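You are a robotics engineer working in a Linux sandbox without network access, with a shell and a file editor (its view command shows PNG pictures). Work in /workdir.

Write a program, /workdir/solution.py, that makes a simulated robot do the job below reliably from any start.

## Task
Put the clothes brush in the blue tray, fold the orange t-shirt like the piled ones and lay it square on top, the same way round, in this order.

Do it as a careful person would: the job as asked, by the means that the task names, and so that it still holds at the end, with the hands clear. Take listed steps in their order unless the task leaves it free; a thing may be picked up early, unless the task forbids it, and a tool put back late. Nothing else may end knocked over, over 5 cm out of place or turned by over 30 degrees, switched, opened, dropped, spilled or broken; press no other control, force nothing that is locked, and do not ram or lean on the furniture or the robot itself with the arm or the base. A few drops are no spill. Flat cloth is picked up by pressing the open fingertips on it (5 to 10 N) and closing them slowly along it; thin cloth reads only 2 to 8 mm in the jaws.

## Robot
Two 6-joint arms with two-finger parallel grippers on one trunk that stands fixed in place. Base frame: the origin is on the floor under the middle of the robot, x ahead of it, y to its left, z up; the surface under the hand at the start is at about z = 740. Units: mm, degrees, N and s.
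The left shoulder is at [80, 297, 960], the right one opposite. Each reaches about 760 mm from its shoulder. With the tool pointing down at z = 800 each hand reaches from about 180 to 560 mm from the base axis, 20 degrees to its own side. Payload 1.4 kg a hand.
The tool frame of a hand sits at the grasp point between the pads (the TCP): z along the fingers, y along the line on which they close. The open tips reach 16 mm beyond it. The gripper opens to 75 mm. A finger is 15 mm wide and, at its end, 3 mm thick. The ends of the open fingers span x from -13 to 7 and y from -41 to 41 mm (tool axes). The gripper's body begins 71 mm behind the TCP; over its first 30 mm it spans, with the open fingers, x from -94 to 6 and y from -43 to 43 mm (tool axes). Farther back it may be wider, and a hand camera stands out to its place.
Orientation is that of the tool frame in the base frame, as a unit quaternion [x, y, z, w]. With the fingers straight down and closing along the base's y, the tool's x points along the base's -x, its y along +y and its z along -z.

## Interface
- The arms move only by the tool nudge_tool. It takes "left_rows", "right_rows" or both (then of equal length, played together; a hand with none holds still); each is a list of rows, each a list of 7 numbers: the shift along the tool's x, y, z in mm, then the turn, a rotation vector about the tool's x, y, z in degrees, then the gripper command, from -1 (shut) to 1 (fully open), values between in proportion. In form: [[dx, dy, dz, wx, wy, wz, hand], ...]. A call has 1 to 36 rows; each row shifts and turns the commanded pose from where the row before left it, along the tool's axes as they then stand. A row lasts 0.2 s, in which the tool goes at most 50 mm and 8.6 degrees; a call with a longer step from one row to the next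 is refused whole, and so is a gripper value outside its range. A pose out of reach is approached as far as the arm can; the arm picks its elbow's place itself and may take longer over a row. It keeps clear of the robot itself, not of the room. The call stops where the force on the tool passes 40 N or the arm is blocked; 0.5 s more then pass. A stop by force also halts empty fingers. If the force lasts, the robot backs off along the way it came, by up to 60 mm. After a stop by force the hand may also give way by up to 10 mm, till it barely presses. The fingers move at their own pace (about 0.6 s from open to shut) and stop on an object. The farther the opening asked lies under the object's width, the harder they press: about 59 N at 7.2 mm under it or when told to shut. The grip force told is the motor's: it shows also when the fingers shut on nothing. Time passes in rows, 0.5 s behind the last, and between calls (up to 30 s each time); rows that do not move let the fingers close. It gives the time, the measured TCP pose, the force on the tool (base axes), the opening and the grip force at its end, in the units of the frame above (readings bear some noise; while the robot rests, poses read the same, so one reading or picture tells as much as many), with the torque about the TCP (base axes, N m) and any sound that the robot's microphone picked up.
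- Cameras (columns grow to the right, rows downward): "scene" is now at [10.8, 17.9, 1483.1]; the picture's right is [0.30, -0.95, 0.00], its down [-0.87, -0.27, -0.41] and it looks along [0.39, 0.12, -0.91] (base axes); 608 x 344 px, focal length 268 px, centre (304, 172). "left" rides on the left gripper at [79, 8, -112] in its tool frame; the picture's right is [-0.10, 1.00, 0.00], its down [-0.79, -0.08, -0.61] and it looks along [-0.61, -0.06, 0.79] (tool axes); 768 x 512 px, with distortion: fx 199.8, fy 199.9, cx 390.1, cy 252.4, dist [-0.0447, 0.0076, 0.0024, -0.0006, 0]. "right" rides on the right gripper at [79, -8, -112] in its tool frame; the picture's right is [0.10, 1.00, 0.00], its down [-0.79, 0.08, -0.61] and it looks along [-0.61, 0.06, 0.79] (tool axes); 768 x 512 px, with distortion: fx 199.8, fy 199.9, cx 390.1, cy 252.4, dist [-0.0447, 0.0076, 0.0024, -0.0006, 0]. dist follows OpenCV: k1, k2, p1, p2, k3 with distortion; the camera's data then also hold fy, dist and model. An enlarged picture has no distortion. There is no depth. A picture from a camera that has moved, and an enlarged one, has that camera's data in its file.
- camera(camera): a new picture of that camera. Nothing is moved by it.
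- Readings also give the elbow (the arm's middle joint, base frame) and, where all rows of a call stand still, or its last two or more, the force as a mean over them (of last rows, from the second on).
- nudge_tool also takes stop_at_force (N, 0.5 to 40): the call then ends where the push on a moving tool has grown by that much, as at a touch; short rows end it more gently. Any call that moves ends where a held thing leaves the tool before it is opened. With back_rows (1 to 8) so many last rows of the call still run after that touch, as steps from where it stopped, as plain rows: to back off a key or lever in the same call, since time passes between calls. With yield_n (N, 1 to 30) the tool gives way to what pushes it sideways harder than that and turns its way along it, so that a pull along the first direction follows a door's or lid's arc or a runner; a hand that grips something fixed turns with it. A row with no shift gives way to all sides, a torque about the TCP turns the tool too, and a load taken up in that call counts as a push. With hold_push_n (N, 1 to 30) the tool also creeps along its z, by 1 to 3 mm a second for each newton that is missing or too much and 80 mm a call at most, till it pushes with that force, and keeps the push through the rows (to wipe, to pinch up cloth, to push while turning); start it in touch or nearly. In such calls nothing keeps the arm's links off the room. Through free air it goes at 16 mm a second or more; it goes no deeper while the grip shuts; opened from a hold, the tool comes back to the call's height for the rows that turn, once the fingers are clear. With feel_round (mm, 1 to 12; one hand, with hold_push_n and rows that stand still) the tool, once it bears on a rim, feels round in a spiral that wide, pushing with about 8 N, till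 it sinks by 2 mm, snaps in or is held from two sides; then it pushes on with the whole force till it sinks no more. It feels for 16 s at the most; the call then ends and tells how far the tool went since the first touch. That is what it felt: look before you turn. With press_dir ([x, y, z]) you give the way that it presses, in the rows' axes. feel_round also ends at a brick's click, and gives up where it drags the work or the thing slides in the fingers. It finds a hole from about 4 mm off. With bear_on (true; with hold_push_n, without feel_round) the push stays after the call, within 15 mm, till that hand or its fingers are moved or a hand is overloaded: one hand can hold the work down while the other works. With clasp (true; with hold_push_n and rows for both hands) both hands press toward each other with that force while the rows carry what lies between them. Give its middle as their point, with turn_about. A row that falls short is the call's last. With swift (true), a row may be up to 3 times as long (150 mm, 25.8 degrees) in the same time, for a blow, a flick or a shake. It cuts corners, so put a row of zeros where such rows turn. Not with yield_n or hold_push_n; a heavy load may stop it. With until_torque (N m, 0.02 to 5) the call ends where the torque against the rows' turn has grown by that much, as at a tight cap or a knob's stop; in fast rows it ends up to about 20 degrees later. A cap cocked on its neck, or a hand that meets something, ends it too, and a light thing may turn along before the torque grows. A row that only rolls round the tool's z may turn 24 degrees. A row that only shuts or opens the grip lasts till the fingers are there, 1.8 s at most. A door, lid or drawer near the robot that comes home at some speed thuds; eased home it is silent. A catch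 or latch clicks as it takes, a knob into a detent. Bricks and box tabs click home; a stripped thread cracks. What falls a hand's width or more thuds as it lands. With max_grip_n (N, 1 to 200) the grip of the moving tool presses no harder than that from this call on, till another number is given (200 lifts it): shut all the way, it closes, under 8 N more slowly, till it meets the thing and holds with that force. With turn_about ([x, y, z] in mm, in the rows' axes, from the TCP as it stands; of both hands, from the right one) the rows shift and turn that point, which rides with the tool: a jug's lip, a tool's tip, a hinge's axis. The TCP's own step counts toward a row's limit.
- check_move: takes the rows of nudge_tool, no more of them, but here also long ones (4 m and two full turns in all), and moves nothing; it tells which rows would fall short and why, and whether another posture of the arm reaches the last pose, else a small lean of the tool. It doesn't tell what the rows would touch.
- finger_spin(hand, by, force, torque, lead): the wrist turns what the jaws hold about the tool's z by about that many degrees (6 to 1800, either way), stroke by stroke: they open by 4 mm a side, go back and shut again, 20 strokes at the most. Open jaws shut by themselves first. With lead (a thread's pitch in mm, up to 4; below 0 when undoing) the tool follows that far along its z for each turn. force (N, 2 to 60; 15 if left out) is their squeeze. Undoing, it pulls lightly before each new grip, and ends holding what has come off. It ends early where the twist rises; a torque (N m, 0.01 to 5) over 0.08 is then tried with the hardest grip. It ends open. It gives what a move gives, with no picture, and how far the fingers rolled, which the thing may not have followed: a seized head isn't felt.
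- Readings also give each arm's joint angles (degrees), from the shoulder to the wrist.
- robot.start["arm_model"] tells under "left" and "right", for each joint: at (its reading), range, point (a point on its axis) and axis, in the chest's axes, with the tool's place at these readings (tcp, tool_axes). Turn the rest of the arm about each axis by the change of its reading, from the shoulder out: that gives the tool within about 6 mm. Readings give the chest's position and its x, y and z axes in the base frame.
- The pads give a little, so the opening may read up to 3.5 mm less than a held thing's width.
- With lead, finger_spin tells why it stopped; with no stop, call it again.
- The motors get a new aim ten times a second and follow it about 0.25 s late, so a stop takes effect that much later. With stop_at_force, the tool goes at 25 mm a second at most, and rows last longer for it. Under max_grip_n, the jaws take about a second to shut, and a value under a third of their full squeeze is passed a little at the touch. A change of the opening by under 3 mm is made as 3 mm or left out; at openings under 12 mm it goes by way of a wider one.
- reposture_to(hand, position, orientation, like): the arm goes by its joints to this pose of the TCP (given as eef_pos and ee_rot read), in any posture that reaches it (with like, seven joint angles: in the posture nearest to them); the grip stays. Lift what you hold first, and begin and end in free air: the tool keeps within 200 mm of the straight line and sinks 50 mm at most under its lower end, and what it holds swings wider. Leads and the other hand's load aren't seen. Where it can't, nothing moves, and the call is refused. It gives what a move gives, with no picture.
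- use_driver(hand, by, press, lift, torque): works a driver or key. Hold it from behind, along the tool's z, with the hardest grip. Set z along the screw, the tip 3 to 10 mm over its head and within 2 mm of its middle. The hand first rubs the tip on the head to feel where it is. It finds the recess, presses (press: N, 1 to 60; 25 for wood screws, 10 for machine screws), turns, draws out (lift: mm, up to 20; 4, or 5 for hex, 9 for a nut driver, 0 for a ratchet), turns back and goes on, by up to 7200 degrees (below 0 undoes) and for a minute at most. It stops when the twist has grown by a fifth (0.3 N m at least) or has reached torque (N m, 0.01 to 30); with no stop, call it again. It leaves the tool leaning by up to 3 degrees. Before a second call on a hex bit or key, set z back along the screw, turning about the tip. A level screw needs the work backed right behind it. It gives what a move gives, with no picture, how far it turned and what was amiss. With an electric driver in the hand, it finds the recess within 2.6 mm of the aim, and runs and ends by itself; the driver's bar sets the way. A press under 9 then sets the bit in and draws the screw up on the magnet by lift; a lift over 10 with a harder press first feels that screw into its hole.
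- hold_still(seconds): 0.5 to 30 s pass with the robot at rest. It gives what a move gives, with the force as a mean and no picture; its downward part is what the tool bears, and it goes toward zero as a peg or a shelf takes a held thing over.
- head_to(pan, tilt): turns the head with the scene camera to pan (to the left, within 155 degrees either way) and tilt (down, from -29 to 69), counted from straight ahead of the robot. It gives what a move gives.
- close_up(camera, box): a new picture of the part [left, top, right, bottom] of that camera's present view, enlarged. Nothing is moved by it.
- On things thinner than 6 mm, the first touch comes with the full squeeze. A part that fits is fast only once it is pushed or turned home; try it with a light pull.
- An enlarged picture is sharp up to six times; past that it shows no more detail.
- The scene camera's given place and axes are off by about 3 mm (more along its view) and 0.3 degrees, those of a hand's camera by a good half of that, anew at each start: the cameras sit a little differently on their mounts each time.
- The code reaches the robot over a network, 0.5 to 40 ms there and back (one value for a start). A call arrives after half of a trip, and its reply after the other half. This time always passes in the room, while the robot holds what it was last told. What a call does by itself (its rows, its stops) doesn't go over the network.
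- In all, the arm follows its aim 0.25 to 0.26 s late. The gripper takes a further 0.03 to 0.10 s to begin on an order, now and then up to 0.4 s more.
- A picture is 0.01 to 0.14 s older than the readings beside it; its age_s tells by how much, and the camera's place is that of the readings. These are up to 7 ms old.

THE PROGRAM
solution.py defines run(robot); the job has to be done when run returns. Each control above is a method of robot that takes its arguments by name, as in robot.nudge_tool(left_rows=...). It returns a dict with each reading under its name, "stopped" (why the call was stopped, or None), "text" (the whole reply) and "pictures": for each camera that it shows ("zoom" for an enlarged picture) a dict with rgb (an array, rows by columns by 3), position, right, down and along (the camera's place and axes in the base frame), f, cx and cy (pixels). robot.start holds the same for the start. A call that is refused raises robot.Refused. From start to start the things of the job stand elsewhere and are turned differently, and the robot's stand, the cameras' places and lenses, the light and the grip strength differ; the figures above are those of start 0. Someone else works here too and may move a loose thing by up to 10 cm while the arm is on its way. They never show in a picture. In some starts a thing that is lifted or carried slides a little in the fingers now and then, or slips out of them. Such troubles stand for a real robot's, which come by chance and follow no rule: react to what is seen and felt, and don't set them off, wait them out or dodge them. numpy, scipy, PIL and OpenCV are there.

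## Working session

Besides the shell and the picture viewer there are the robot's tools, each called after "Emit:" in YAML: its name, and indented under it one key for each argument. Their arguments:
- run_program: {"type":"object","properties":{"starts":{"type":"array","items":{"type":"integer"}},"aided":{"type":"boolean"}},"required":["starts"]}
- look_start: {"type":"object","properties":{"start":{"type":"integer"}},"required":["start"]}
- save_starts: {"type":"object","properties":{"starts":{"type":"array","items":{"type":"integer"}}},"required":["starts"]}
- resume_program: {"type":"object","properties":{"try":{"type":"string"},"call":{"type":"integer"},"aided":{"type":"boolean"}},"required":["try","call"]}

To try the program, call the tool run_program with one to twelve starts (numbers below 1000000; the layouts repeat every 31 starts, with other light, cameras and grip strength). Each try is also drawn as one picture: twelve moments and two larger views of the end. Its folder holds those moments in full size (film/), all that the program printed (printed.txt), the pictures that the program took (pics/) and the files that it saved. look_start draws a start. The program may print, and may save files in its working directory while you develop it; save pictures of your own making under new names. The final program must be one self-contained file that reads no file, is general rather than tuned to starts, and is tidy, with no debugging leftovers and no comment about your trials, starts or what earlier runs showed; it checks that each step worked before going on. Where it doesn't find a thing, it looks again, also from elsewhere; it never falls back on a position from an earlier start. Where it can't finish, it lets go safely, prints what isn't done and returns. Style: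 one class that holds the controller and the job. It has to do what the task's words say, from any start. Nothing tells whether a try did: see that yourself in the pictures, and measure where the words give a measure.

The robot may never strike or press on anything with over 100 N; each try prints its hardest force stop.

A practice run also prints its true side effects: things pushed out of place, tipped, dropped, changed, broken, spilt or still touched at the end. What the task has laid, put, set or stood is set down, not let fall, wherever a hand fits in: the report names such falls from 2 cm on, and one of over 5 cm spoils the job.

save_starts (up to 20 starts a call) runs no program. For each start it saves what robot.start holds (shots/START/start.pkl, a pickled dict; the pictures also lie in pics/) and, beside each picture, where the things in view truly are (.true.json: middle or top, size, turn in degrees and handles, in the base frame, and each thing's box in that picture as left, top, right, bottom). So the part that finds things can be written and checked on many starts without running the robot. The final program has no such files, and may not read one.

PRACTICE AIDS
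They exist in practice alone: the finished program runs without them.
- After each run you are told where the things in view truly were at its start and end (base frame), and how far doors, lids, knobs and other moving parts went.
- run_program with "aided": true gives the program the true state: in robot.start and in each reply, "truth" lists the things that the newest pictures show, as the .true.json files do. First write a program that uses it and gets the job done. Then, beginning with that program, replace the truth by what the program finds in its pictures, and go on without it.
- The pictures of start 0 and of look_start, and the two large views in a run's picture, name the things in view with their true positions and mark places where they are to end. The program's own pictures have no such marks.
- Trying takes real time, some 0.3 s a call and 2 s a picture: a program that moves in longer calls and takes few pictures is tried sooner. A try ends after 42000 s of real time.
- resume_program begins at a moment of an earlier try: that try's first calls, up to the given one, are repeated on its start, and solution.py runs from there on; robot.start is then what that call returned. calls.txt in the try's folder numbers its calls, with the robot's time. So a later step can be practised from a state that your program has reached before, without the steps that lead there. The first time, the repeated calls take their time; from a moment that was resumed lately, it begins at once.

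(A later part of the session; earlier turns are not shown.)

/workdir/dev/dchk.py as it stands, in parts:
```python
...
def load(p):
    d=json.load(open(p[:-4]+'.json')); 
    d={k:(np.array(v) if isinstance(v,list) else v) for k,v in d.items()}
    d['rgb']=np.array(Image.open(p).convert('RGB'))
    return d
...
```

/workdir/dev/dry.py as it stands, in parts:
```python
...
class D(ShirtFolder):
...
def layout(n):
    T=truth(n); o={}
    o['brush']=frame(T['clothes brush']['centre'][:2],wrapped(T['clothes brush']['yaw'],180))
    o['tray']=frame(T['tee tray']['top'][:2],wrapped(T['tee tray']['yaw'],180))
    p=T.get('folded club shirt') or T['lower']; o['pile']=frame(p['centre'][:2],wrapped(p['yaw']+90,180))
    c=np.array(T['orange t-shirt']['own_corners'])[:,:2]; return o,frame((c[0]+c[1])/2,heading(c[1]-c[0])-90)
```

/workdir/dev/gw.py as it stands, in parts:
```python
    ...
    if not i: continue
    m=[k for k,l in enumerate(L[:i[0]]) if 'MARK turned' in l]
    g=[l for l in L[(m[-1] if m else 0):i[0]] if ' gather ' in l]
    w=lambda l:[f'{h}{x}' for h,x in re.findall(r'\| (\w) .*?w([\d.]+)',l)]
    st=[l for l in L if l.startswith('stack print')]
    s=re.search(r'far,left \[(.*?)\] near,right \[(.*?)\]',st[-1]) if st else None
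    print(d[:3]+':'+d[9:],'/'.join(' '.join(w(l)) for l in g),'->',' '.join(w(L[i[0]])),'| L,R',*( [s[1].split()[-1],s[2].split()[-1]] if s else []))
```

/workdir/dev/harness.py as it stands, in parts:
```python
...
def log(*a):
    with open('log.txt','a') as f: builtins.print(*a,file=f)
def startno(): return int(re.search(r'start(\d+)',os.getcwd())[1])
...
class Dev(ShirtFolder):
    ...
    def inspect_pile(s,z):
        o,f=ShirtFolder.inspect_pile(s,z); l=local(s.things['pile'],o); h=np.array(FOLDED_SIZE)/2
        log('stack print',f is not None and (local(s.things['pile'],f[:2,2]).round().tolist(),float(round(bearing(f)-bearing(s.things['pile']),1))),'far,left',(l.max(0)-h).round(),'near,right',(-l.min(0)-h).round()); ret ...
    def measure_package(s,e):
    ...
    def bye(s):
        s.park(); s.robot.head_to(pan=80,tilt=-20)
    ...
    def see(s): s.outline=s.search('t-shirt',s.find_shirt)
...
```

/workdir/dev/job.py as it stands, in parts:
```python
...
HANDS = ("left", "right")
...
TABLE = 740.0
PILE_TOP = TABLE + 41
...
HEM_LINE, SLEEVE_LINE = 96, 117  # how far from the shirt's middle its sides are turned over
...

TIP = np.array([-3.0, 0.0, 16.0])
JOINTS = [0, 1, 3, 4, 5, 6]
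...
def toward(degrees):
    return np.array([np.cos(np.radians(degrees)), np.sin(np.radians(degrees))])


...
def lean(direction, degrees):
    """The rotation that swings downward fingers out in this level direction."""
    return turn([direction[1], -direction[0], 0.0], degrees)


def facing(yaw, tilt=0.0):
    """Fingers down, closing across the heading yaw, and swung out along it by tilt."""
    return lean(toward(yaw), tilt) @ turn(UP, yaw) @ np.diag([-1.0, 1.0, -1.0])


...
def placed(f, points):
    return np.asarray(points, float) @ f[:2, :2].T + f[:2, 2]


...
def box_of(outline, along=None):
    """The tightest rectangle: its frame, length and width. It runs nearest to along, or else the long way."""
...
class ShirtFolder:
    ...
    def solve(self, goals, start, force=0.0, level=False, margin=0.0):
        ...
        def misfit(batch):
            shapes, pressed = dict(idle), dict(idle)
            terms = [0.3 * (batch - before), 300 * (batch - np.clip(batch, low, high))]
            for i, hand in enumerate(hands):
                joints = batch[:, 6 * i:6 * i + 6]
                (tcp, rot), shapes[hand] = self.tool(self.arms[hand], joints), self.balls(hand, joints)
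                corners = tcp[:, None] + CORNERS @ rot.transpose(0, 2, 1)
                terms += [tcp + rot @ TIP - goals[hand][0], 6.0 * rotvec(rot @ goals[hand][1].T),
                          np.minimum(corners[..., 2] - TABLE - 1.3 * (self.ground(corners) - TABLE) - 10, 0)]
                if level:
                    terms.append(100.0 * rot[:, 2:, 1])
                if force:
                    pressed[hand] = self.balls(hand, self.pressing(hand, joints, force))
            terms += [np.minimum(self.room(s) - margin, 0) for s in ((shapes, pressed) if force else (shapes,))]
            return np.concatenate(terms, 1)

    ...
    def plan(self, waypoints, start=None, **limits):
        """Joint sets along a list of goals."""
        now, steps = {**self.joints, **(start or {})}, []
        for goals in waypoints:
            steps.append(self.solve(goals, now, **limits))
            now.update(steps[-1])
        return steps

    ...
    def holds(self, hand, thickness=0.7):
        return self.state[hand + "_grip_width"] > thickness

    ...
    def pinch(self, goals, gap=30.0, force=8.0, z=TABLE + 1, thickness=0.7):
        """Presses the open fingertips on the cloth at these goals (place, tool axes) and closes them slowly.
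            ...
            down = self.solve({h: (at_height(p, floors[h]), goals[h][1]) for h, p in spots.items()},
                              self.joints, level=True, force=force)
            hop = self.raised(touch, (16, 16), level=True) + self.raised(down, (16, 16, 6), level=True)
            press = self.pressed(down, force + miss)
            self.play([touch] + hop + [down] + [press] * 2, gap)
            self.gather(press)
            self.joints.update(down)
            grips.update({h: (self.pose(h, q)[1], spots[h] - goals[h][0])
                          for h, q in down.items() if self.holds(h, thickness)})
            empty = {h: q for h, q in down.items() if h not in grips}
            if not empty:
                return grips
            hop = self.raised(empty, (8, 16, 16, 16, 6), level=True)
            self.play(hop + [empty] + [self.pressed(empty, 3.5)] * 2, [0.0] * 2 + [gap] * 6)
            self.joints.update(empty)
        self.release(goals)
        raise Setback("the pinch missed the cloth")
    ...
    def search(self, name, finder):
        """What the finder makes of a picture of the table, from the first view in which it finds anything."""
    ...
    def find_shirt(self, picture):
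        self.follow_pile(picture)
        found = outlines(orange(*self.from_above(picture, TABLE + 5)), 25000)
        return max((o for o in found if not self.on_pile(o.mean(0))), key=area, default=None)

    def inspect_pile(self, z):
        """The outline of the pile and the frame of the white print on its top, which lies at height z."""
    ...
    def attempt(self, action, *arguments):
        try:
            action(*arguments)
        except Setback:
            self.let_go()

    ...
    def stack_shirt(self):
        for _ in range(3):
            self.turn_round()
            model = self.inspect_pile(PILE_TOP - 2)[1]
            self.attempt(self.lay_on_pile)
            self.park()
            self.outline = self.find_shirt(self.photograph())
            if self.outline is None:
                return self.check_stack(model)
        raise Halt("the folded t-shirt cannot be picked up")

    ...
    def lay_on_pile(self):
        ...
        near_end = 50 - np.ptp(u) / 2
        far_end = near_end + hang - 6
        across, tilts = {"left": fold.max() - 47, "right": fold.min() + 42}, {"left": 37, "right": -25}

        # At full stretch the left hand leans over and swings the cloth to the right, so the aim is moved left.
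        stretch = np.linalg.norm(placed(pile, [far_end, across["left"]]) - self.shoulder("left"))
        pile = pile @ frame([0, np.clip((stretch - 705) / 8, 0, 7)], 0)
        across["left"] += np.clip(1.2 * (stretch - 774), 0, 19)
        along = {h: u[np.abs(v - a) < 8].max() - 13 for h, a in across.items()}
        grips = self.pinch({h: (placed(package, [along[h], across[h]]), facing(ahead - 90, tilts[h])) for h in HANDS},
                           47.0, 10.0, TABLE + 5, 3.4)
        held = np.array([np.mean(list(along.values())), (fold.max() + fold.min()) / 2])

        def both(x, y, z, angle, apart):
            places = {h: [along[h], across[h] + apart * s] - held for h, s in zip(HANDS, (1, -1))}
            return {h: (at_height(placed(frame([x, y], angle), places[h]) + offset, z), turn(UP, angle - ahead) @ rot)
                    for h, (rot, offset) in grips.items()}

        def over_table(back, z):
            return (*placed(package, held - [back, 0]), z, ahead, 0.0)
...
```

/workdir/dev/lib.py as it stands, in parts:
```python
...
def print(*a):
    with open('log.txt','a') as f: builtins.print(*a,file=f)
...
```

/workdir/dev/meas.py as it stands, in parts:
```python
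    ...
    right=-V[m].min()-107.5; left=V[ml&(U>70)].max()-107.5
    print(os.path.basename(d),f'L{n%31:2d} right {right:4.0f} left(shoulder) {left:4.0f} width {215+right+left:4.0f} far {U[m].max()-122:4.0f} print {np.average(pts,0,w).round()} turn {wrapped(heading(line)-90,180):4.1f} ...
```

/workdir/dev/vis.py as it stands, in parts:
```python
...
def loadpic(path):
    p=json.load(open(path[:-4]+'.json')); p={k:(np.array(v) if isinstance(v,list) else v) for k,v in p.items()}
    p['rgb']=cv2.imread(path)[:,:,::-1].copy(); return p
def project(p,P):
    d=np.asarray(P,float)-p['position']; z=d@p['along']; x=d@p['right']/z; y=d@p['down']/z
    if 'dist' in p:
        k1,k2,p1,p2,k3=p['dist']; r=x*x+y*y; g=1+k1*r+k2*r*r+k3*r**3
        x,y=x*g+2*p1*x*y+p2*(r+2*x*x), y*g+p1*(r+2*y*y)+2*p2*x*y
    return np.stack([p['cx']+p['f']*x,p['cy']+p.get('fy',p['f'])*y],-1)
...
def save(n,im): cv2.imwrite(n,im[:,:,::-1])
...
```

```bash
cd /workdir/dev; cp job.py job_v15_check.py; cmp job.py job_v15.py; rm job_v15_check.py
python - <<'E'
s=open('job.py').read()
s=s.replace("terms.append(100.0 * rot[:, 2:, 1])","terms.append(100.0 * (rot[:, 2:, 1] - goals[hand][1][2, 1]))")
s=s.replace("""        along = {h: u[np.abs(v - a) < 8].max() - 13 for h, a in across.items()}
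        grips = self.pinch({h: (placed(package, [along[h], across[h]]), facing(ahead - 90, tilts[h])) for h in HANDS},
                           47.0, 10.0, TABLE + 5, 3.4)
""","""        along = {h: u[np.abs(v - a) < 8].max() - INSET for h, a in across.items()}
        slope = lean(toward(ahead), -ROLL)
        grips = self.pinch({h: (placed(package, [along[h], across[h]]), slope @ facing(ahead - 90, tilts[h])) for h in HANDS},
                           GAP, FORCE, TABLE + 5, THICK)
        grips = {h: (slope.T @ rot, offset) for h, (rot, offset) in grips.items()}
""")
s=s.replace("TIP = np.array","INSET, ROLL, GAP, FORCE, THICK = 13, 0, 47.0, 10.0, 3.4\nTIP = np.array")
open('job.py','w').write(s)
E
cat > exp3.py <<'E'
import sys; sys.path.insert(0,'/workdir/dev')
from harness import *
import json
def run(robot):
    st=startno(); plan=json.load(open('/workdir/dev/plan.json')); no=os.path.basename(os.getcwd())[:3]
    v=plan[str(int(no))]
    src=os.path.basename(os.path.dirname(sorted(glob.glob(f'/workdir/runs/*_start{st}/mark_turned.pkl'))[0]))
    for k,x in v.items(): setattr(job,k,x)
    c=Dev(robot,(src,'turned')); log('VARIANT',v)
    c.see(); c.attempt(c.lay_on_pile); c.inspect_pile(PILE_TOP+12); c.bye()
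E
cat > gv.py <<'E'
# gv.py FIRST : grip widths and results of the pinch experiments
import glob,re,os,sys
for f in sorted(glob.glob('/workdir/runs/*/log.txt')):
    L=open(f).read().split('\n'); d=os.path.basename(os.path.dirname(f))
    if int(d[:3])<int(sys.argv[1]): continue
    i=[k for k,l in enumerate(L) if ' lay_on_pile ' in l and '|' in l]
    m=[k for k,l in enumerate(L[:i[0]] if i else L) if 'MARK turned' in l]
    g=[l for l in L[(m[-1] if m else 0):(i[0] if i else None)] if ' gather ' in l]
    w=lambda l:[f'{h}{x}' for h,x in re.findall(r'\| (\w) .*?w([\d.]+)',l)]
    st=[l for l in L if l.startswith('stack print')]; va=[l[8:] for l in L if l.startswith('VARIANT')]
    s=re.search(r'far,left \[(.*?)\] near,right \[(.*?)\]',st[-1]) if st else None
    print(d[:3]+':'+d[9:],re.sub("[{}':,]","",''.join(va)),'|','/'.join(' '.join(w(l)) for l in g),'->',' > '.join(' '.join(w(L[k])) for k in i[:-2]),'| far,L',s and s[1],'near,R',s and s[2],[l for l in L if 'SETBACK' in l] or '')
E
python - <<'E'
import json
V=[dict(ROLL=8),dict(INSET=17,GAP=55.),dict(FORCE=14.),dict(ROLL=14)]
json.dump({str(80+i):dict(V[i%4],THICK=0.7) for i in range(8)},open('plan.json','w'))
E
cp exp3.py ../solution.py
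```

```text
(no output)
```

Emit:
resume_program:
  try: "058_start771"
  call: 108

```text
start 771: the program ran to its end; ended at 287 s after 14 calls; force stops 0; side effects: none; picture: runs/080_start771/film.png
truly, at the start (base frame, mm): clothes brush middle [264.0, -2.0, 757.0], turned -3.0 degrees; tee tray top [558.0, -204.0, 744.0], turned -64.0 degrees; orange t-shirt middle [454.0, 240.0, 742.0], its own corners (two of the hem, then the upper outer ends) [[204.0, 45.0, 742.0], [185.0, 409.0, 743.0], [567.0, 521.0, 743.0], [595.0, -27.0, 743.0]], the middle of its top edge [678.0, 252.0, 742.0], 100% lying open; folded club shirt middle [310.0, -253.0, 771.0], turned -90.0 degrees; folded club shirt middle [307.0, -262.0, 750.0], turned -93.0 degrees; blue tray middle [558.0, -204.0, 751.0], turned -64.0 degrees; paper tape roll middle [224.0, 560.0, 752.0], turned -90.0 degrees
truly, at the end (base frame, mm): clothes brush middle [555.0, -196.0, 763.0], turned -65.0 degrees; tee tray top [558.0, -204.0, 744.0], turned -64.0 degrees; orange t-shirt middle [292.0, -239.0, 792.0], its own corners (two of the hem, then the upper outer ends) [[382.0, -165.0, 787.0], [414.0, -287.0, 787.0], [323.0, -215.0, 793.0], [347.0, -230.0, 787.0]], the middle of its top edge [426.0, -269.0, 783.0], 31% lying open; remote middle [249.0, -620.0, 749.0], turned -10.0 degrees; preamp middle [389.0, -630.0, 751.0], turned -98.0 degrees; mailer left inner wall middle [306.0, -741.0, 741.0], turned to 0.0 degrees (shut 90.0, open 0.0); mailer left wall top middle [306.0, -775.0, 741.0], turned to 0.0 degrees (shut 90.0, open 0.0); folded club shirt middle [309.0, -253.0, 771.0], turned -90.0 degrees; folded club shirt middle [307.0, -262.0, 750.0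], turned -93.0 degrees; mailer left outer wall middle [306.0, -810.0, 741.0], turned to -0.0 degrees (shut 90.0, open 0.0); mailer left back ear middle [395.0, -819.0, 741.0], turned to 0.0 degrees (shut 90.0, open 0.0); mailer left front ear middle [217.0, -819.0, 741.0], turned to -0.0 degrees (shut 90.0, open 0.0); badge carton middle [614.0, -420.0, 770.0], turned -90.0 degrees; mailer left lid wing middle [486.0, -830.0, 741.0], turned to 0.0 degrees (shut 90.0, open 0.0)
truly, parts that move: mailer left inner wall turns from 90 (shut) to 0 (open) degrees: 0 at the start, 0 to 0 on the way, 0 at the end; mailer left wall top turns from 90 (shut) to 0 (open) degrees: 0 at the start, 0 to 0 on the way, 0 at the end; mailer left outer wall turns from 90 (shut) to 0 (open) degrees: -0 at the start, -0 to -0 on the way, -0 at the end; mailer left back ear turns from 90 (shut) to 0 (open) degrees: 0 at the start, 0 to 0 on the way, 0 at the end; mailer left front ear turns from 90 (shut) to 0 (open) degrees: -0 at the start, -0 to -0 on the way, -0 at the end; mailer left lid wing turns from 90 (shut) to 0 (open) degrees: 0 at the start, 0 to 0 on the way, 0 at the end
```

Emit:
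resume_program:
  try: "058_start771"
  call: 108

```text
start 771: the program ran to its end; ended at 288 s after 14 calls; force stops 0; side effects: none; picture: runs/081_start771/film.png
truly, at the start (base frame, mm): clothes brush middle [264.0, -2.0, 757.0], turned -3.0 degrees; tee tray top [558.0, -204.0, 744.0], turned -64.0 degrees; orange t-shirt middle [454.0, 240.0, 742.0], its own corners (two of the hem, then the upper outer ends) [[204.0, 45.0, 742.0], [185.0, 409.0, 743.0], [567.0, 521.0, 743.0], [595.0, -27.0, 743.0]], the middle of its top edge [678.0, 252.0, 742.0], 100% lying open; folded club shirt middle [310.0, -253.0, 771.0], turned -90.0 degrees; folded club shirt middle [307.0, -262.0, 750.0], turned -93.0 degrees; blue tray middle [558.0, -204.0, 751.0], turned -64.0 degrees; paper tape roll middle [224.0, 560.0, 752.0], turned -90.0 degrees
truly, at the end (base frame, mm): clothes brush middle [555.0, -196.0, 763.0], turned -65.0 degrees; tee tray top [558.0, -204.0, 744.0], turned -64.0 degrees; orange t-shirt middle [289.0, -231.0, 791.0], its own corners (two of the hem, then the upper outer ends) [[379.0, -153.0, 788.0], [389.0, -262.0, 789.0], [288.0, -226.0, 787.0], [384.0, -156.0, 792.0]], the middle of its top edge [427.0, -276.0, 783.0], 32% lying open; remote middle [249.0, -620.0, 749.0], turned -10.0 degrees; preamp middle [389.0, -630.0, 751.0], turned -98.0 degrees; mailer left inner wall middle [306.0, -741.0, 741.0], turned to 0.0 degrees (shut 90.0, open 0.0); mailer left wall top middle [306.0, -775.0, 741.0], turned to 0.0 degrees (shut 90.0, open 0.0); folded club shirt middle [309.0, -253.0, 771.0], turned -90.0 degrees; folded club shirt middle [307.0, -262.0, 750.0], turned -93.0 degrees; mailer left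 outer wall middle [306.0, -810.0, 741.0], turned to -0.0 degrees (shut 90.0, open 0.0); mailer left back ear middle [395.0, -819.0, 741.0], turned to 0.0 degrees (shut 90.0, open 0.0); mailer left front ear middle [217.0, -819.0, 741.0], turned to -0.0 degrees (shut 90.0, open 0.0); badge carton middle [614.0, -420.0, 770.0], turned -90.0 degrees; mailer left lid wing middle [486.0, -830.0, 741.0], turned to 0.0 degrees (shut 90.0, open 0.0)
truly, parts that move: mailer left inner wall turns from 90 (shut) to 0 (open) degrees: 0 at the start, 0 to 0 on the way, 0 at the end; mailer left wall top turns from 90 (shut) to 0 (open) degrees: 0 at the start, 0 to 0 on the way, 0 at the end; mailer left outer wall turns from 90 (shut) to 0 (open) degrees: -0 at the start, -0 to -0 on the way, -0 at the end; mailer left back ear turns from 90 (shut) to 0 (open) degrees: 0 at the start, 0 to 0 on the way, 0 at the end; mailer left front ear turns from 90 (shut) to 0 (open) degrees: -0 at the start, -0 to -0 on the way, -0 at the end; mailer left lid wing turns from 90 (shut) to 0 (open) degrees: 0 at the start, 0 to 0 on the way, 0 at the end
```

Emit:
resume_program:
  try: "058_start771"
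  call: 108

```text
start 771: the program ran to its end; ended at 283 s after 14 calls; force stops 0; side effects: none; picture: runs/082_start771/film.png
truly, at the start (base frame, mm): clothes brush middle [264.0, -2.0, 757.0], turned -3.0 degrees; tee tray top [558.0, -204.0, 744.0], turned -64.0 degrees; orange t-shirt middle [454.0, 240.0, 742.0], its own corners (two of the hem, then the upper outer ends) [[204.0, 45.0, 742.0], [185.0, 409.0, 743.0], [567.0, 521.0, 743.0], [595.0, -27.0, 743.0]], the middle of its top edge [678.0, 252.0, 742.0], 100% lying open; folded club shirt middle [310.0, -253.0, 771.0], turned -90.0 degrees; folded club shirt middle [307.0, -262.0, 750.0], turned -93.0 degrees; blue tray middle [558.0, -204.0, 751.0], turned -64.0 degrees; paper tape roll middle [224.0, 560.0, 752.0], turned -90.0 degrees
truly, at the end (base frame, mm): clothes brush middle [555.0, -196.0, 763.0], turned -65.0 degrees; tee tray top [558.0, -204.0, 744.0], turned -64.0 degrees; orange t-shirt middle [298.0, -238.0, 792.0], its own corners (two of the hem, then the upper outer ends) [[376.0, -169.0, 784.0], [399.0, -283.0, 787.0], [322.0, -234.0, 786.0], [369.0, -177.0, 794.0]], the middle of its top edge [437.0, -275.0, 774.0], 32% lying open; remote middle [249.0, -620.0, 749.0], turned -10.0 degrees; preamp middle [389.0, -630.0, 751.0], turned -98.0 degrees; mailer left inner wall middle [306.0, -741.0, 741.0], turned to 0.0 degrees (shut 90.0, open 0.0); mailer left wall top middle [306.0, -775.0, 741.0], turned to 0.0 degrees (shut 90.0, open 0.0); folded club shirt middle [309.0, -253.0, 771.0], turned -90.0 degrees; folded club shirt middle [307.0, -262.0, 750.0], turned -93.0 degrees; mailer left outer wall middle [306.0, -810.0, 741.0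], turned to -0.0 degrees (shut 90.0, open 0.0); mailer left back ear middle [395.0, -819.0, 741.0], turned to 0.0 degrees (shut 90.0, open 0.0); mailer left front ear middle [217.0, -819.0, 741.0], turned to -0.0 degrees (shut 90.0, open 0.0); badge carton middle [614.0, -420.0, 770.0], turned -90.0 degrees; mailer left lid wing middle [486.0, -830.0, 741.0], turned to 0.0 degrees (shut 90.0, open 0.0)
truly, parts that move: mailer left inner wall turns from 90 (shut) to 0 (open) degrees: 0 at the start, 0 to 0 on the way, 0 at the end; mailer left wall top turns from 90 (shut) to 0 (open) degrees: 0 at the start, 0 to 0 on the way, 0 at the end; mailer left outer wall turns from 90 (shut) to 0 (open) degrees: -0 at the start, -0 to -0 on the way, -0 at the end; mailer left back ear turns from 90 (shut) to 0 (open) degrees: 0 at the start, 0 to 0 on the way, 0 at the end; mailer left front ear turns from 90 (shut) to 0 (open) degrees: -0 at the start, -0 to -0 on the way, -0 at the end; mailer left lid wing turns from 90 (shut) to 0 (open) degrees: 0 at the start, 0 to 0 on the way, 0 at the end
```

Emit:
resume_program:
  try: "058_start771"
  call: 108

```text
start 771: the program ran to its end; ended at 284 s after 14 calls; force stops 0; side effects: none; picture: runs/083_start771/film.png
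truly, at the start (base frame, mm): clothes brush middle [264.0, -2.0, 757.0], turned -3.0 degrees; tee tray top [558.0, -204.0, 744.0], turned -64.0 degrees; orange t-shirt middle [454.0, 240.0, 742.0], its own corners (two of the hem, then the upper outer ends) [[204.0, 45.0, 742.0], [185.0, 409.0, 743.0], [567.0, 521.0, 743.0], [595.0, -27.0, 743.0]], the middle of its top edge [678.0, 252.0, 742.0], 100% lying open; folded club shirt middle [310.0, -253.0, 771.0], turned -90.0 degrees; folded club shirt middle [307.0, -262.0, 750.0], turned -93.0 degrees; blue tray middle [558.0, -204.0, 751.0], turned -64.0 degrees; paper tape roll middle [224.0, 560.0, 752.0], turned -90.0 degrees
truly, at the end (base frame, mm): clothes brush middle [555.0, -196.0, 763.0], turned -65.0 degrees; tee tray top [558.0, -204.0, 744.0], turned -64.0 degrees; orange t-shirt middle [295.0, -232.0, 792.0], its own corners (two of the hem, then the upper outer ends) [[390.0, -148.0, 785.0], [411.0, -290.0, 790.0], [324.0, -207.0, 788.0], [374.0, -171.0, 798.0]], the middle of its top edge [422.0, -271.0, 783.0], 31% lying open; remote middle [249.0, -620.0, 749.0], turned -10.0 degrees; preamp middle [389.0, -630.0, 751.0], turned -98.0 degrees; mailer left inner wall middle [306.0, -741.0, 741.0], turned to 0.0 degrees (shut 90.0, open 0.0); mailer left wall top middle [306.0, -775.0, 741.0], turned to 0.0 degrees (shut 90.0, open 0.0); folded club shirt middle [309.0, -253.0, 771.0], turned -90.0 degrees; folded club shirt middle [307.0, -262.0, 750.0], turned -93.0 degrees; mailer left outer wall middle [306.0, -810.0, 741.0], turned to -0.0 degrees (shut 90.0, open 0.0); mailer left back ear middle [395.0, -819.0, 741.0], turned to 0.0 degrees (shut 90.0, open 0.0); mailer left front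 ear middle [217.0, -819.0, 741.0], turned to -0.0 degrees (shut 90.0, open 0.0); badge carton middle [614.0, -420.0, 770.0], turned -90.0 degrees; mailer left lid wing middle [486.0, -830.0, 741.0], turned to 0.0 degrees (shut 90.0, open 0.0)
truly, parts that move: mailer left inner wall turns from 90 (shut) to 0 (open) degrees: 0 at the start, 0 to 0 on the way, 0 at the end; mailer left wall top turns from 90 (shut) to 0 (open) degrees: 0 at the start, 0 to 0 on the way, 0 at the end; mailer left outer wall turns from 90 (shut) to 0 (open) degrees: -0 at the start, -0 to -0 on the way, -0 at the end; mailer left back ear turns from 90 (shut) to 0 (open) degrees: 0 at the start, 0 to 0 on the way, 0 at the end; mailer left front ear turns from 90 (shut) to 0 (open) degrees: -0 at the start, -0 to -0 on the way, -0 at the end; mailer left lid wing turns from 90 (shut) to 0 (open) degrees: 0 at the start, 0 to 0 on the way, 0 at the end
```

```bash
cd /workdir/dev; python gv.py 80; python fin.py 080 081 082 083
```

```text
080:771 ROLL 8 THICK 0.7 | l8.4 r7.0 -> l4.9 r6.6 | far,L  4. 31. near,R 5. 0. 
081:771 INSET 17 GAP 55.0 THICK 0.7 | l6.6 r7.7 -> l6.3 r7.3 | far,L  6. 49. near,R   5. -13. 
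082:771 FORCE 14.0 THICK 0.7 | l7.3 r6.3 -> l3.5 r5.9 | far,L -1. 38. near,R  6. -3. 
083:771 ROLL 14 THICK 0.7 | l5.6 r7.0 -> l5.2 r6.6 | far,L  5. 45. near,R  5. -6. 
```

View /workdir/dev/t.png

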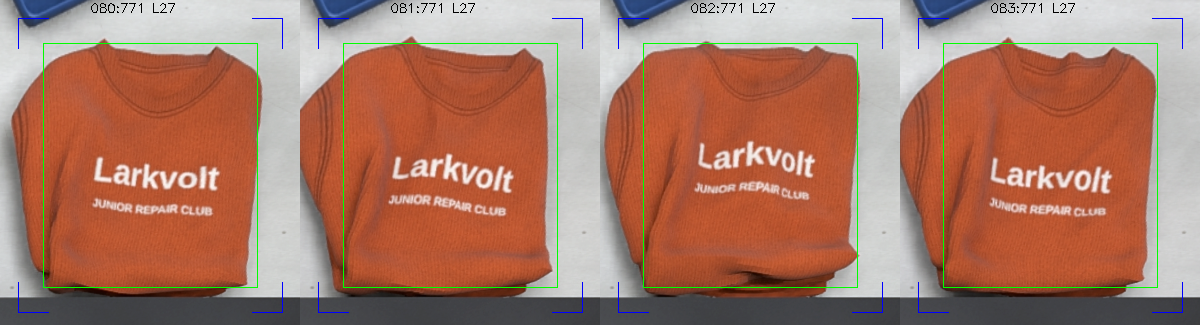

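```bash
cd /workdir/dev; cat steps.py; cat dry.py | head -40; ls ../runs/071_start850/pics | tr '\n' ' ' | cut -c1-1500; grep -h "^shirt\|^pack" ../runs/058_start771/log.txt
```

```text
# steps.py DIR... : the shirt after each step (pictures with the hands parked), centred on it
from dry import *
import vis,glob,sys,re,os
rows=[]
for name in sys.argv[1:]:
    d='/workdir/runs/'+name; n=int(re.search(r'start(\d+)',d)[1]); c=D(); c.things,F=layout(n)
    fs=sorted(glob.glob(d+'/pics/*.png')); ims=[]; began=False
    first=[i for i,f in enumerate(fs) if f.endswith('left.png')][6]
    for i,f in enumerate(fs):
        if i<first or 'zoom' not in f or (i+1<len(fs) and 'zoom' not in fs[i+1]): continue
        p=vis.loadpic(f); o=c.find_shirt(p)
        if o is None or i>=len(fs)-1: continue
        m=(o.min(0)+o.max(0))/2
        im=vis.topdown(p,int(m[0])-270,int(m[0])+270,int(m[1])-(210 if np.ptp(o[:,1])>300 else 160),int(m[1])+(210 if np.ptp(o[:,1])>300 else 160),z=745,s=.55,grid=False)
        im=np.clip(im*(225/np.percentile(im,92)),0,255).astype(np.uint8)
        cv2.putText(im,f'{n}:{f[-12:-9]}',(3,12),0,.42,(0,0,255),1); ims.append(im)
    rows.append(np.hstack(ims))
W=max(r.shape[1] for r in rows); vis.save('t.png',np.vstack([np.pad(r,((0,0),(0,W-r.shape[1]),(0,0))) for r in rows]))
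"""offline stand-in for the robot: plays rows exactly, to see what the planner does"""
import pickle,numpy as np,json,traceback
from job import *
class Rob:
    start=pickle.load(open('/workdir/shots/0/start.pkl','rb'))
    class Refused(Exception): pass
class D(ShirtFolder):
    verbose=False; lim=(4,25,-5,30)
    def plan(s,w,start=None,**k):
        st=ShirtFolder.plan(s,w,start,**k)
        if 'margin' not in k and w:
            s.miss=max(s.miss,max(np.linalg.norm(s.pose(h,q[h])[0]-g[h][0]) for q,g in zip(st,w) for h in g))
            for h in w[0]: s.dR[h]=max(s.dR[h],max(np.degrees(np.linalg.norm(rotvec(s.pose(h,q[h])[1].T@g[h][1]))) for q,g in zip(st,w)))
        return st
    def reach(s,g,**k):
        q=ShirtFolder.reach(s,g,**k)
        if k:
            s.miss=max(s.miss,max(np.linalg.norm(s.pose(h,q[h])[0]-g[h][0]) for h in g))
            for h in g: s.dR[h]=max(s.dR[h],np.degrees(np.linalg.norm(rotvec(s.pose(h,q[h])[1].T@g[h][1]))))
        return q
    def __init__(s):
        s.miss=0; s.dR=dict(left=0,right=0); ShirtFolder.__init__(s,Rob()); s.joints.update(s.rest); s.rows=0; s.name=''
        for h in HANDS: s.aim[h]=[a[0] for a in s.tool(s.models[h],s.rest[h])]
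    def play(s,steps,gaps=None):
        rows,ends=s.rows_for(steps,gaps if isinstance(gaps,list) else [gaps]*len(steps)); worst=99; jump=0
        for st in steps:
            jump=max(jump,max(np.degrees(np.abs(st[h]-s.joints[h])).max() for h in st))
            s.joints.update(st); worst=min(worst,s.room({h:s.balls(h,s.joints[h]) for h in HANDS}).min())
        s.aim.update(ends[-1][0]); s.state=dict(s.state,left_grip_width=7,right_grip_width=38); s.rows+=len(ends)
        fr=[x.name for x in traceback.extract_stack()[:-1] if x.name not in('attempt','<module>')]
        if s.verbose or s.miss>s.lim[0] or max(s.dR.values())>s.lim[1] or worst<s.lim[2] or jump>s.lim[3]:
            print(f"   {s.name} {'/'.join(fr[-2:])}: rows {len(ends)} room {worst:.0f} miss {s.miss:.0f} dR {s.dR['left']:.0f}/{s.dR['right']:.0f} jump {jump:.0f}")
        s.miss=0; s.dR=dict(left=0,right=0)
    def moved(s,*a): return False
    def read_joints(s,h): return s.joints.get(h,ShirtFolder.read_joints(s,h))
    def shortfall(s): return {h:np.zeros(3) for h in HANDS}
    def collar_drag(s,e): return e
    def sight_error(s,*a): return np.zeros(2)
def poly(P,F):
    P=np.array(P,float); P=np.vstack([P,P[:1]])
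000_left.json 000_left.png 000_right.json 000_right.png 000_scene.json 000_scene.png 003_scene.json 003_scene.png 004_zoom.json 004_zoom.png 005_zoom.json 005_zoom.png 007_left.json 007_left.png 010_left.json 010_left.png 013_left.json 013_left.png 015_left.json 015_left.png 018_left.json 018_left.png 020_zoom.json 020_zoom.png 023_right.json 023_right.png 025_right.json 025_right.png 027_right.json 027_right.png 030_right.json 030_right.png 032_right.json 032_right.png 035_zoom.json 035_zoom.png 037_zoom.json 037_zoom.png 044_zoom.json 044_zoom.png 049_zoom.json 049_zoom.png 050_zoom.json 050_zoom.png 052_zoom.json 052_zoom.png 053_left.json 053_left.png 062_zoom.json 062_zoom.png 064_zoom.json 064_zoom.png 065_left.json 065_left.png 074_zoom.json 074_zoom.png 076_zoom.json 076_zoom.png 077_left.json 077_left.png 086_zoom.json 086_zoom.png 088_zoom.json 088_zoom.png 089_left.json 089_left.png 098_zoom.json 098_zoom.png 103_zoom.json 103_zoom.png 106_zoom.json 106_zoom.png 107_left.json 107_left.png 108_right.json 108_right.png 118_zoom.json 118_zoom.png 126_zoom.json 126_zoom.png 127_zoom.json 127_zoom.png 129_zoom.json 129_zoom.png 130_left.json 130_left.png 131_right.json 131_right.png 141_zoom.json 141_zoom.png 142_zoom.json 142_zoom.png 
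shirt [189. 244.] 1.3 L [89, 95, 96, 97, 153, 230, 198, 156, 113] R [183, 182, 181, 181, 180, 238, 274, 209, 141]
shirt [186. 242.] 2.0 L [90, 96, 97, 100, 104, 103, 101, 95, 91] R [181, 181, 181, 182, 182, 239, 275, 213, 143]
shirt [180. 238.] 2.0 L [87, 94, 96, 100, 105, 104, 101, 95, 89] R [86, 89, 90, 102, 176, 242, 205, 153, 103]
shirt [177. 239.] 1.6 L [85, 94, 96, 101, 106, 105, 102, 95, 89] R [87, 89, 90, 90, 89, 90, 101, 105, 105]
shirt [245.  85.] -2.1 L [90, 95, 94, 97, 101, 101, 99, 93, 90] R [86, 92, 97, 94, 90, 95, 100, 102, 83]
package [498.  83.] -4.2 [240. 207.] fill 0.907
packframe [503.  85.] 0.1 [241. 213.]
package [376.  63.] 3.0 [240. 212.] fill 0.928
packframe [375.  63.] -176.9 [240. 212.]
```

```bash
cd /workdir/dev; cat > strips.py <<'E'
# strips.py DIR... : the strip before the half fold, and the package before the last pinch, large
from dry import *
import vis,glob,sys,re,os
cols=[]
for name in sys.argv[1:]:
    d=glob.glob('/workdir/runs/'+name.replace(':','_start'))[0]; n=int(re.search(r'start(\d+)',d)[1]); c=D(); c.things,F=layout(n)
    fs=sorted(glob.glob(d+'/pics/*.png')); strip=pack=None
    first=[i for i,f in enumerate(fs) if f.endswith('left.png')][6]
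    for i,f in enumerate(fs):
        if i<first or 'zoom' not in f or (i+1<len(fs) and 'zoom' not in fs[i+1]) or i>=len(fs)-1: continue
        p=vis.loadpic(f)
        if p['f']>900: continue
        o=c.find_shirt(p)
        if o is None: continue
        b=box_of(o,0)
        if b[1]>400 and b[2]<260: strip=(p,b[0])
        if b[1]<300 and min(b[1:])>190: pack=(p,b[0])
    ims=[]
    for (p,P),(u0,u1) in ((strip,(250,-60)),(pack,(135,-135))):
        V,U=np.meshgrid(np.arange(125,-125,-.95),np.arange(u0,u1,-.95))
        px=vis.project(p,np.concatenate([placed(P,np.stack([U,V],-1)),U[...,None]*0+748],-1)).astype(np.float32)-.5
        im=cv2.remap(p['rgb'],px[...,0],px[...,1],cv2.INTER_CUBIC).astype(np.float32)
        im=np.clip(im*(215/np.median(im[60:200,60:200,0])),0,255).astype(np.uint8); ims.append(im)
    im=np.vstack(ims); cv2.putText(im,name,(90,12),0,.5,(0,0,255),1); cols.append(im)
k=min(6,len(cols)); cols+=[cols[0]*0]*(-len(cols)%k)
vis.save('t.png',np.vstack([np.hstack(cols[i:i+k]) for i in range(0,len(cols),k)]))
E
python strips.py 058:771 071:850 070:837 065:804 044:622 044:638  058:745 058:762 058:764 053:713 053:725 066:801
```

```text
Traceback (most recent call last):
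  File "/workdir/dev/strips.py", line 19, in <module>
    for (p,P),(u0,u1) in ((strip,(250,-60)),(pack,(135,-135))):
        ^^^^^
TypeError: cannot unpack non-iterable NoneType object
```

View /workdir/dev/t.png

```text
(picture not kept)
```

```bash
cd /workdir/dev; sed -i "s/if p\['f'\]>900: continue/if p['f']>1100: continue/" strips.py; python - <<'E'
import vis,glob
for f in sorted(glob.glob('/workdir/runs/058_start771/pics/*zoom.png'))[-9:]: print(f[-12:],vis.loadpic(f)['f'],end='; ')
E
python strips.py 058:771 071:850 070:837 065:804 044:622 044:638  058:745 058:762 058:764 053:713 053:725 066:801
```

```text
115_zoom.png 372.2; 117_zoom.png 372.2; 129_zoom.png 372.2; 135_zoom.png 372.2; 136_zoom.png 676.8; 139_zoom.png 372.2; 150_zoom.png 372.2; 151_zoom.png 676.8; 152_zoom.png 776.9; Traceback (most recent call last):
  File "/workdir/dev/strips.py", line 19, in <module>
    for (p,P),(u0,u1) in ((strip,(250,-60)),(pack,(135,-135))):
        ^^^^^
TypeError: cannot unpack non-iterable NoneType object
```

```bash
cd /workdir/dev; sed -i "s/if p\['f'\]>1100: continue/if p['f']>600: continue/; s/        if b\[1\]>400 and b\[2\]<260/        if b[1]>400 and b[2]<280/; s/^    ims=\[\]$/    ims=[]\n    if not strip: print(name,'no strip'); continue/" strips.py; python strips.py 058:771 071:850 070:837 065:804 044:622 044:638  058:745 058:762 058:764 053:713 053:725 066:801; ls ../runs/065_start804/pics/*png | sed 's/.*\///' | tr '\n' ' '
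```

```text
044:622 no strip
044:638 no strip
000_left.png 000_right.png 000_scene.png 003_scene.png 004_zoom.png 005_zoom.png 007_left.png 010_left.png 013_left.png 015_left.png 018_left.png 020_zoom.png 023_right.png 025_right.png 027_right.png 030_right.png 032_right.png 035_zoom.png 037_zoom.png 044_zoom.png 049_zoom.png 050_zoom.png 053_zoom.png 054_left.png 062_zoom.png 064_zoom.png 065_left.png 074_zoom.png 077_zoom.png 078_left.png 085_zoom.png 088_zoom.png 089_left.png 096_zoom.png 102_zoom.png 104_zoom.png 105_left.png 106_right.png 117_zoom.png 123_zoom.png 124_zoom.png 127_zoom.png 128_left.png 129_right.png 139_zoom.png 140_zoom.png 
```

View /workdir/dev/t.png

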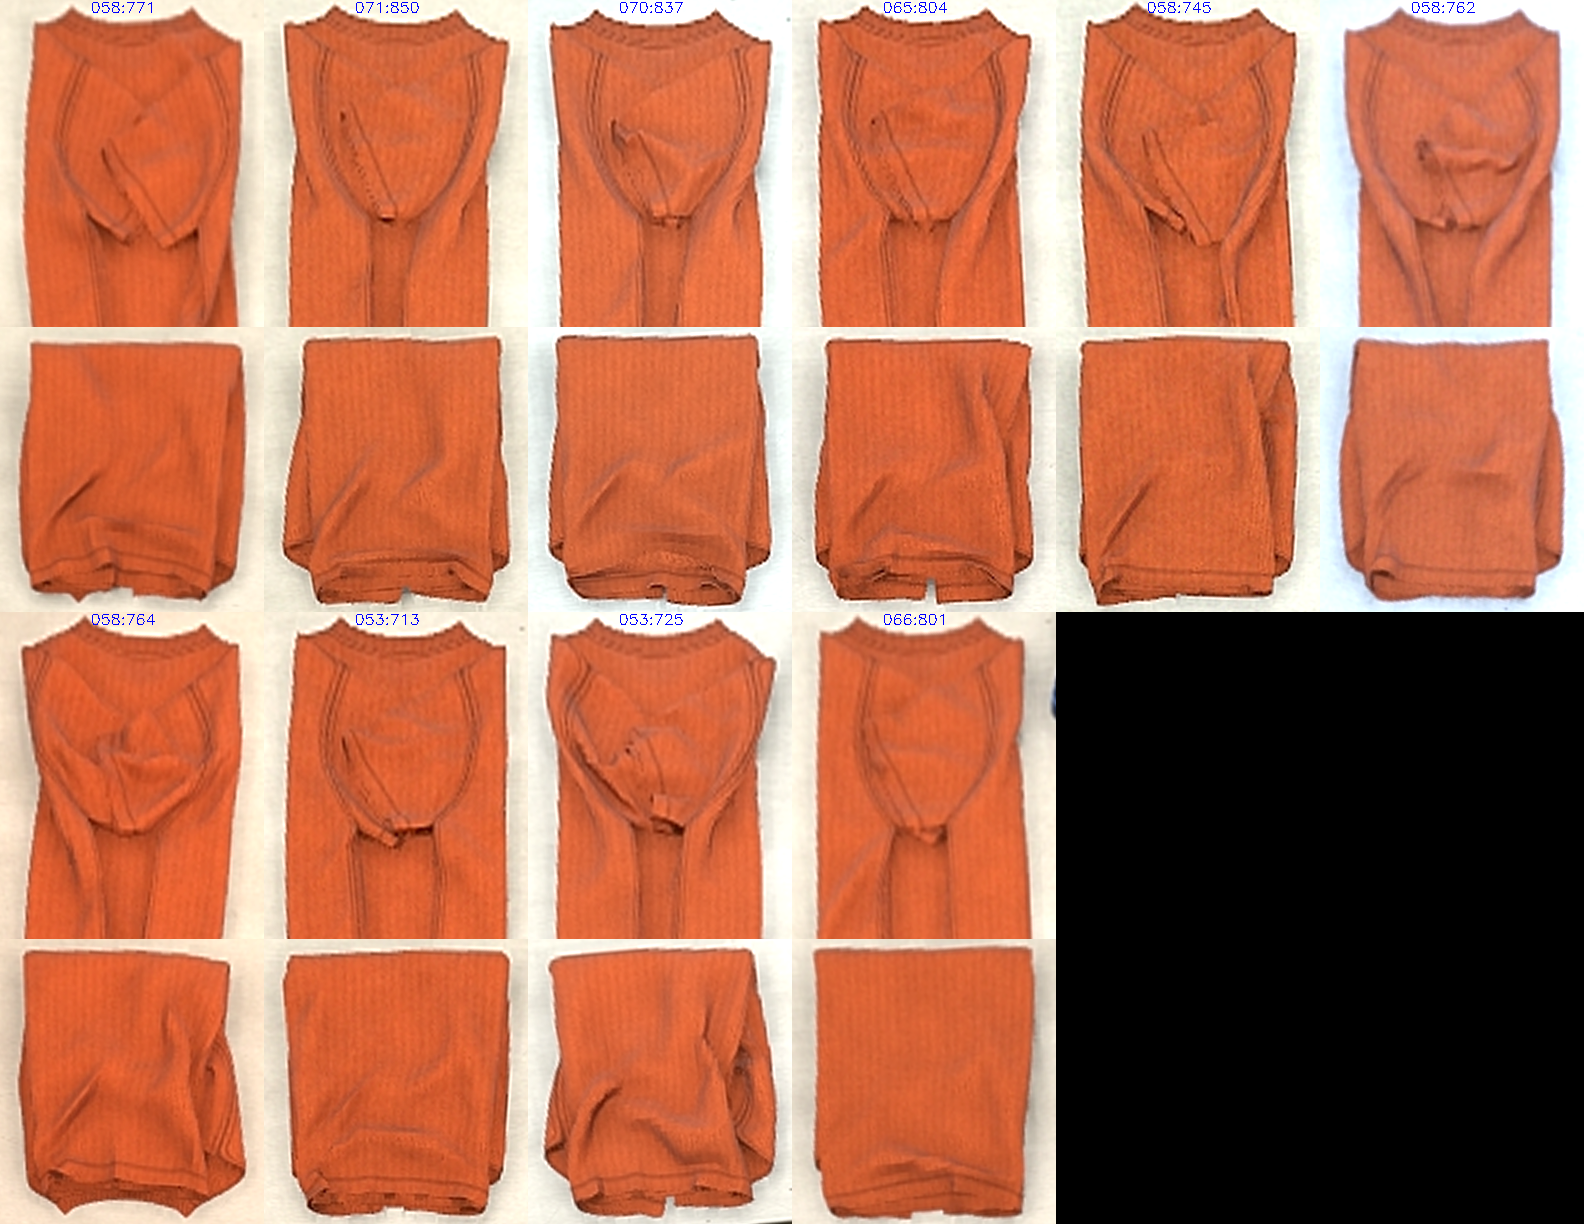

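```bash
cd /workdir/dev; python meas.py 063 064 065 067 068 069 070 071 2>&1 | awk '{print substr($1,1,3)":"substr($1,10), $0}' | sed 's/ 0.._start...//; s/left(shoulder)/left/; s/  */ /g' > m.txt; cat m.txt; python - <<'E'
import re,numpy as np
A=np.array([[float(x) for x in re.search(r'right (\S+) left (\S+) width (\S+) far (\S+) print \[ ?(\S+) +(\S+?) ?\]',l).groups()] for l in open('m.txt') if 'right' in l])
print(len(A),np.median(A,0),A.std(0).round(1),np.percentile(A,[5,95],axis=0).round())
E
```

```text
063:775 L 0 right 4 left -2 width 216 far -16 print [-35. -10.] turn 2.3
063:776 L 1 right -0 left 6 width 221 far 1 print [-5. -8.] turn 0.7
063:777 L 2 right -6 left 6 width 215 far 11 print [-22. -2.] turn 0.3
063:778 L 3 right 10 left -4 width 221 far -3 print [-28. -16.] turn -3.5
063:779 L 4 right 0 left 0 width 216 far 0 print [-20. -4.] turn -5.3
063:780 L 5 right -2 left 0 width 213 far -13 print [-27. -4.] turn 0.5
063:781 L 6 right 16 left -6 width 226 far -10 print [-21. -18.] turn 2.6
063:782 L 7 right 10 left 2 width 227 far 6 print [-17. -3.] turn 2.9
063:783 L 8 right -6 left 8 width 217 far -6 print [-36. 3.] turn 8.0
063:784 L 9 right 18 left 4 width 238 far -13 print [-36. -4.] turn -5.9
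063:785 L10 right -6 left 10 width 220 far 4 print [-1. -3.] turn 9.3
063:786 L11 right -16 left 12 width 212 far -11 print [-22. 11.] turn 6.4
064:787 L12 right 6 left -2 width 220 far -2 print [-19. -12.] turn -1.6
064:788 L13 right 8 left 2 width 224 far -15 print [-37. -3.] turn 2.2
064:789 L14 right -18 left -2 width 195 far -26 print [-45. 13.] turn 0.9
064:790 L15 right 0 left 4 width 219 far -4 print [-18. 1.] turn 5.3
064:791 L16 right -2 left 2 width 216 far -13 print [-26. -9.] turn 3.3
064:792 L17 right 12 left 2 width 230 far 2 print [-23. -7.] turn 1.5
064:793 L18 right 14 left -2 width 228 far 8 print [ 2. -15.] turn -0.7
064:794 L19 right 8 left -4 width 218 far -6 print [ 2. -22.] turn 1.5
064:795 L20 right -12 left 10 width 213 far 1 print [-11. 5.] turn -4.8
064:796 L21 right 0 left 2 width 218 far -7 print [-22. 7.] turn -1.3
064:797 L22 right -6 left 0 width 210 far -4 print [-27. 4.] turn 1.6
064:798 L23 right -8 left 2 width 209 far -12 print [-20. -1.] turn 9.4
065:776 L 1 right 0 left 2 width 218 far -3 print [-11. -2.] turn -2.0
065:789 L14 right -14 left 10 width 210 far -4 print [-3. -1.] turn 6.9
065:799 L24 right -16 left 10 width 208 far -12 print [-35. 12.] turn 5.2
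065:800 L25 right -2 left -2 width 212 far -11 print [-35. -0.] turn -1.1
065:801 L26 right 18 left -6 width 227 far -6 print [-35. -17.] turn -7.5
065:802 L27 right -16 left -0 width 199 far -14 print [-10. -3.] turn 1.1
065:803 L28 right 8 left -2 width 220 far -16 print [-12. -14.] turn -0.7
065:804 L29 right 2 left 8 width 226 far 6 print [-22. -18.] turn -4.2
065:805 L30 right 4 left -4 width 215 far -11 print [-26. -6.] turn -2.0
065:809 L 3 right -10 left 8 width 213 far -12 print [-37. 3.] turn 5.8
065:820 L14 right -2 left 12 width 224 far -4 print [-24. -1.] turn -1.3
065:822 L16 right -0 left 2 width 217 far -4 print [-24. -8.] turn -4.5
067:776 L 1 right -20 left 2 width 196 far -21 print [-40. 18.] turn 1.2
068:806 L 0 right 14 left -8 width 221 far -1 print [-28. -19.] turn 0.7
068:807 L 1 right 10 left -4 width 220 far 2 print [-17. -11.] turn -0.5
068:808 L 2 right -2 left 10 width 223 far 1 print [-23. 11.] turn 0.5
068:810 L 4 right 22 left -2 width 235 far -6 print [-15. -13.] turn -6.3
068:811 L 5 right 6 left -2 width 218 far -2 print [-28. -4.] turn 2.0
068:812 L 6 right 6 left 4 width 225 far -15 print [-11. -2.] turn -2.0
068:813 L 7 right 4 left -0 width 219 far -9 print [-29. -5.] turn 2.8
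068:814 L 8 right -4 left 6 width 217 far -28 print [-36. -1.] turn -4.0
068:815 L 9 right 10 left 6 width 231 far -10 print [-34. 6.] turn 2.6
068:816 L10 right 4 left 2 width 221 far -1 print [-11. -2.] turn 0.0
068:817 L11 right -30 left 4 width 190 far -46 print [-46. 19.] turn -0.2
068:818 L12 right -2 left -2 width 211 far -11 print [-17. -9.] turn -2.3
069:817 L11 right 6 left 6 width 226 far -12 print [-33. 4.] turn 0.1
069:819 L13 right 10 left 0 width 225 far -8 print [ -5. -10.] turn 2.4
069:821 L15 right 12 left -2 width 225 far -8 print [-25. -3.] turn -2.7
069:823 L17 right 0 left 0 width 216 far 5 print [-30. -6.] turn 2.7
069:824 L18 right -6 left 6 width 215 far -11 print [-41. -3.] turn 4.9
069:825 L19 right 4 left 6 width 226 far 4 print [-15. 3.] turn 4.1
069:826 L20 right 6 left -2 width 218 far -14 print [-32. -1.] turn -0.1
069:827 L21 right -2 left 2 width 215 far -16 print [-10. -1.] turn -0.2
069:828 L22 right 14 left -8 width 222 far 0 print [-10. -21.] turn -0.8
069:829 L23 right 6 left -2 width 220 far -2 print [-19. -15.] turn -2.8
069:830 L24 right 16 left -4 width 226 far -10 print [-29. -15.] turn -2.4
069:831 L25 right -4 left 6 width 217 far -5 print [-18. 0.] turn 1.0
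070:832 L26 right 6 left -0 width 221 far -2 print [-21. -4.] turn 0.5
070:833 L27 right 8 left 6 width 229 far -8 print [-22. -4.] turn 0.3
070:834 L28 right 0 left 10 width 225 far -9 print [-35. 4.] turn -4.7
070:835 L29 right 18 left -2 width 231 far 1 print [ -8. -13.] turn -1.5
070:836 L30 right -0 left -2 width 213 far -10 print [-28. -2.] turn -3.6
070:837 L 0 right 16 left 22 width 253 far 3 print [-12. -34.] turn -7.7
070:838 L 1 right 6 left 4 width 226 far -10 print [-29. 2.] turn 1.1
070:839 L 2 right -2 left 4 width 218 far -4 print [-17. 2.] turn -2.1
070:840 L 3 right 2 left 4 width 221 far -7 print [-18. -6.] turn 3.0
070:841 L 4 right 4 left 12 width 230 far -6 print [-26. 13.] turn -5.2
071:842 L 5 right 4 left -0 width 219 far -11 print [-26. -20.] turn -2.7
071:843 L 6 right 26 left -2 width 239 far -8 print [-19. -9.] turn 2.4
071:844 L 7 right -10 left 10 width 215 far -1 print [-24. 6.] turn 2.8
071:845 L 8 right 8 left 0 width 223 far -13 print [-39. -4.] turn 4.6
071:846 L 9 right 14 left 4 width 233 far -10 print [-34. 6.] turn -0.4
071:847 L10 right -2 left -0 width 213 far -8 print [-16. -8.] turn 1.0
071:848 L11 right 6 left 0 width 222 far -8 print [-30. -3.] turn -3.1
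071:849 L12 right 16 left -6 width 224 far -4 print [-16. -18.] turn 5.9
071:850 L13 right 10 left 40 width 265 far 0 print [-28. -2.] turn -8.3
071:851 L14 right -0 left -2 width 213 far -3 print [-26. -7.] turn 1.4
81 [  4.   2. 220.  -7. -23.  -3.] [10.1  6.8 10.6  8.4 10.7  9.4] [[-16.  -6. 208. -16. -39. -19.]
 [ 18.  12. 235.   5.  -5.  12.]]
```

```bash
cd /workdir/dev; python - <<'E'
s=open('job.py').read()
s=s.replace("for h, q in down.items() if self.holds(h, thickness)})","for h, q in down.items() if self.holds(h, thickness if miss < 2 else 0.7)})")
open('job.py','w').write(s)
E
cat > full2.py <<'E'
import sys; sys.path.insert(0,'/workdir/dev')
from harness import *
def run(robot):
    v=dict(ROLL=8,THICK=4.5,SLEEVE_LINE=109)
    for k,x in v.items(): setattr(job,k,x)
    c=Dev(robot); log('VARIANT',v); c.run()
E
cp full2.py ../solution.py
```

```text
(no output)
```

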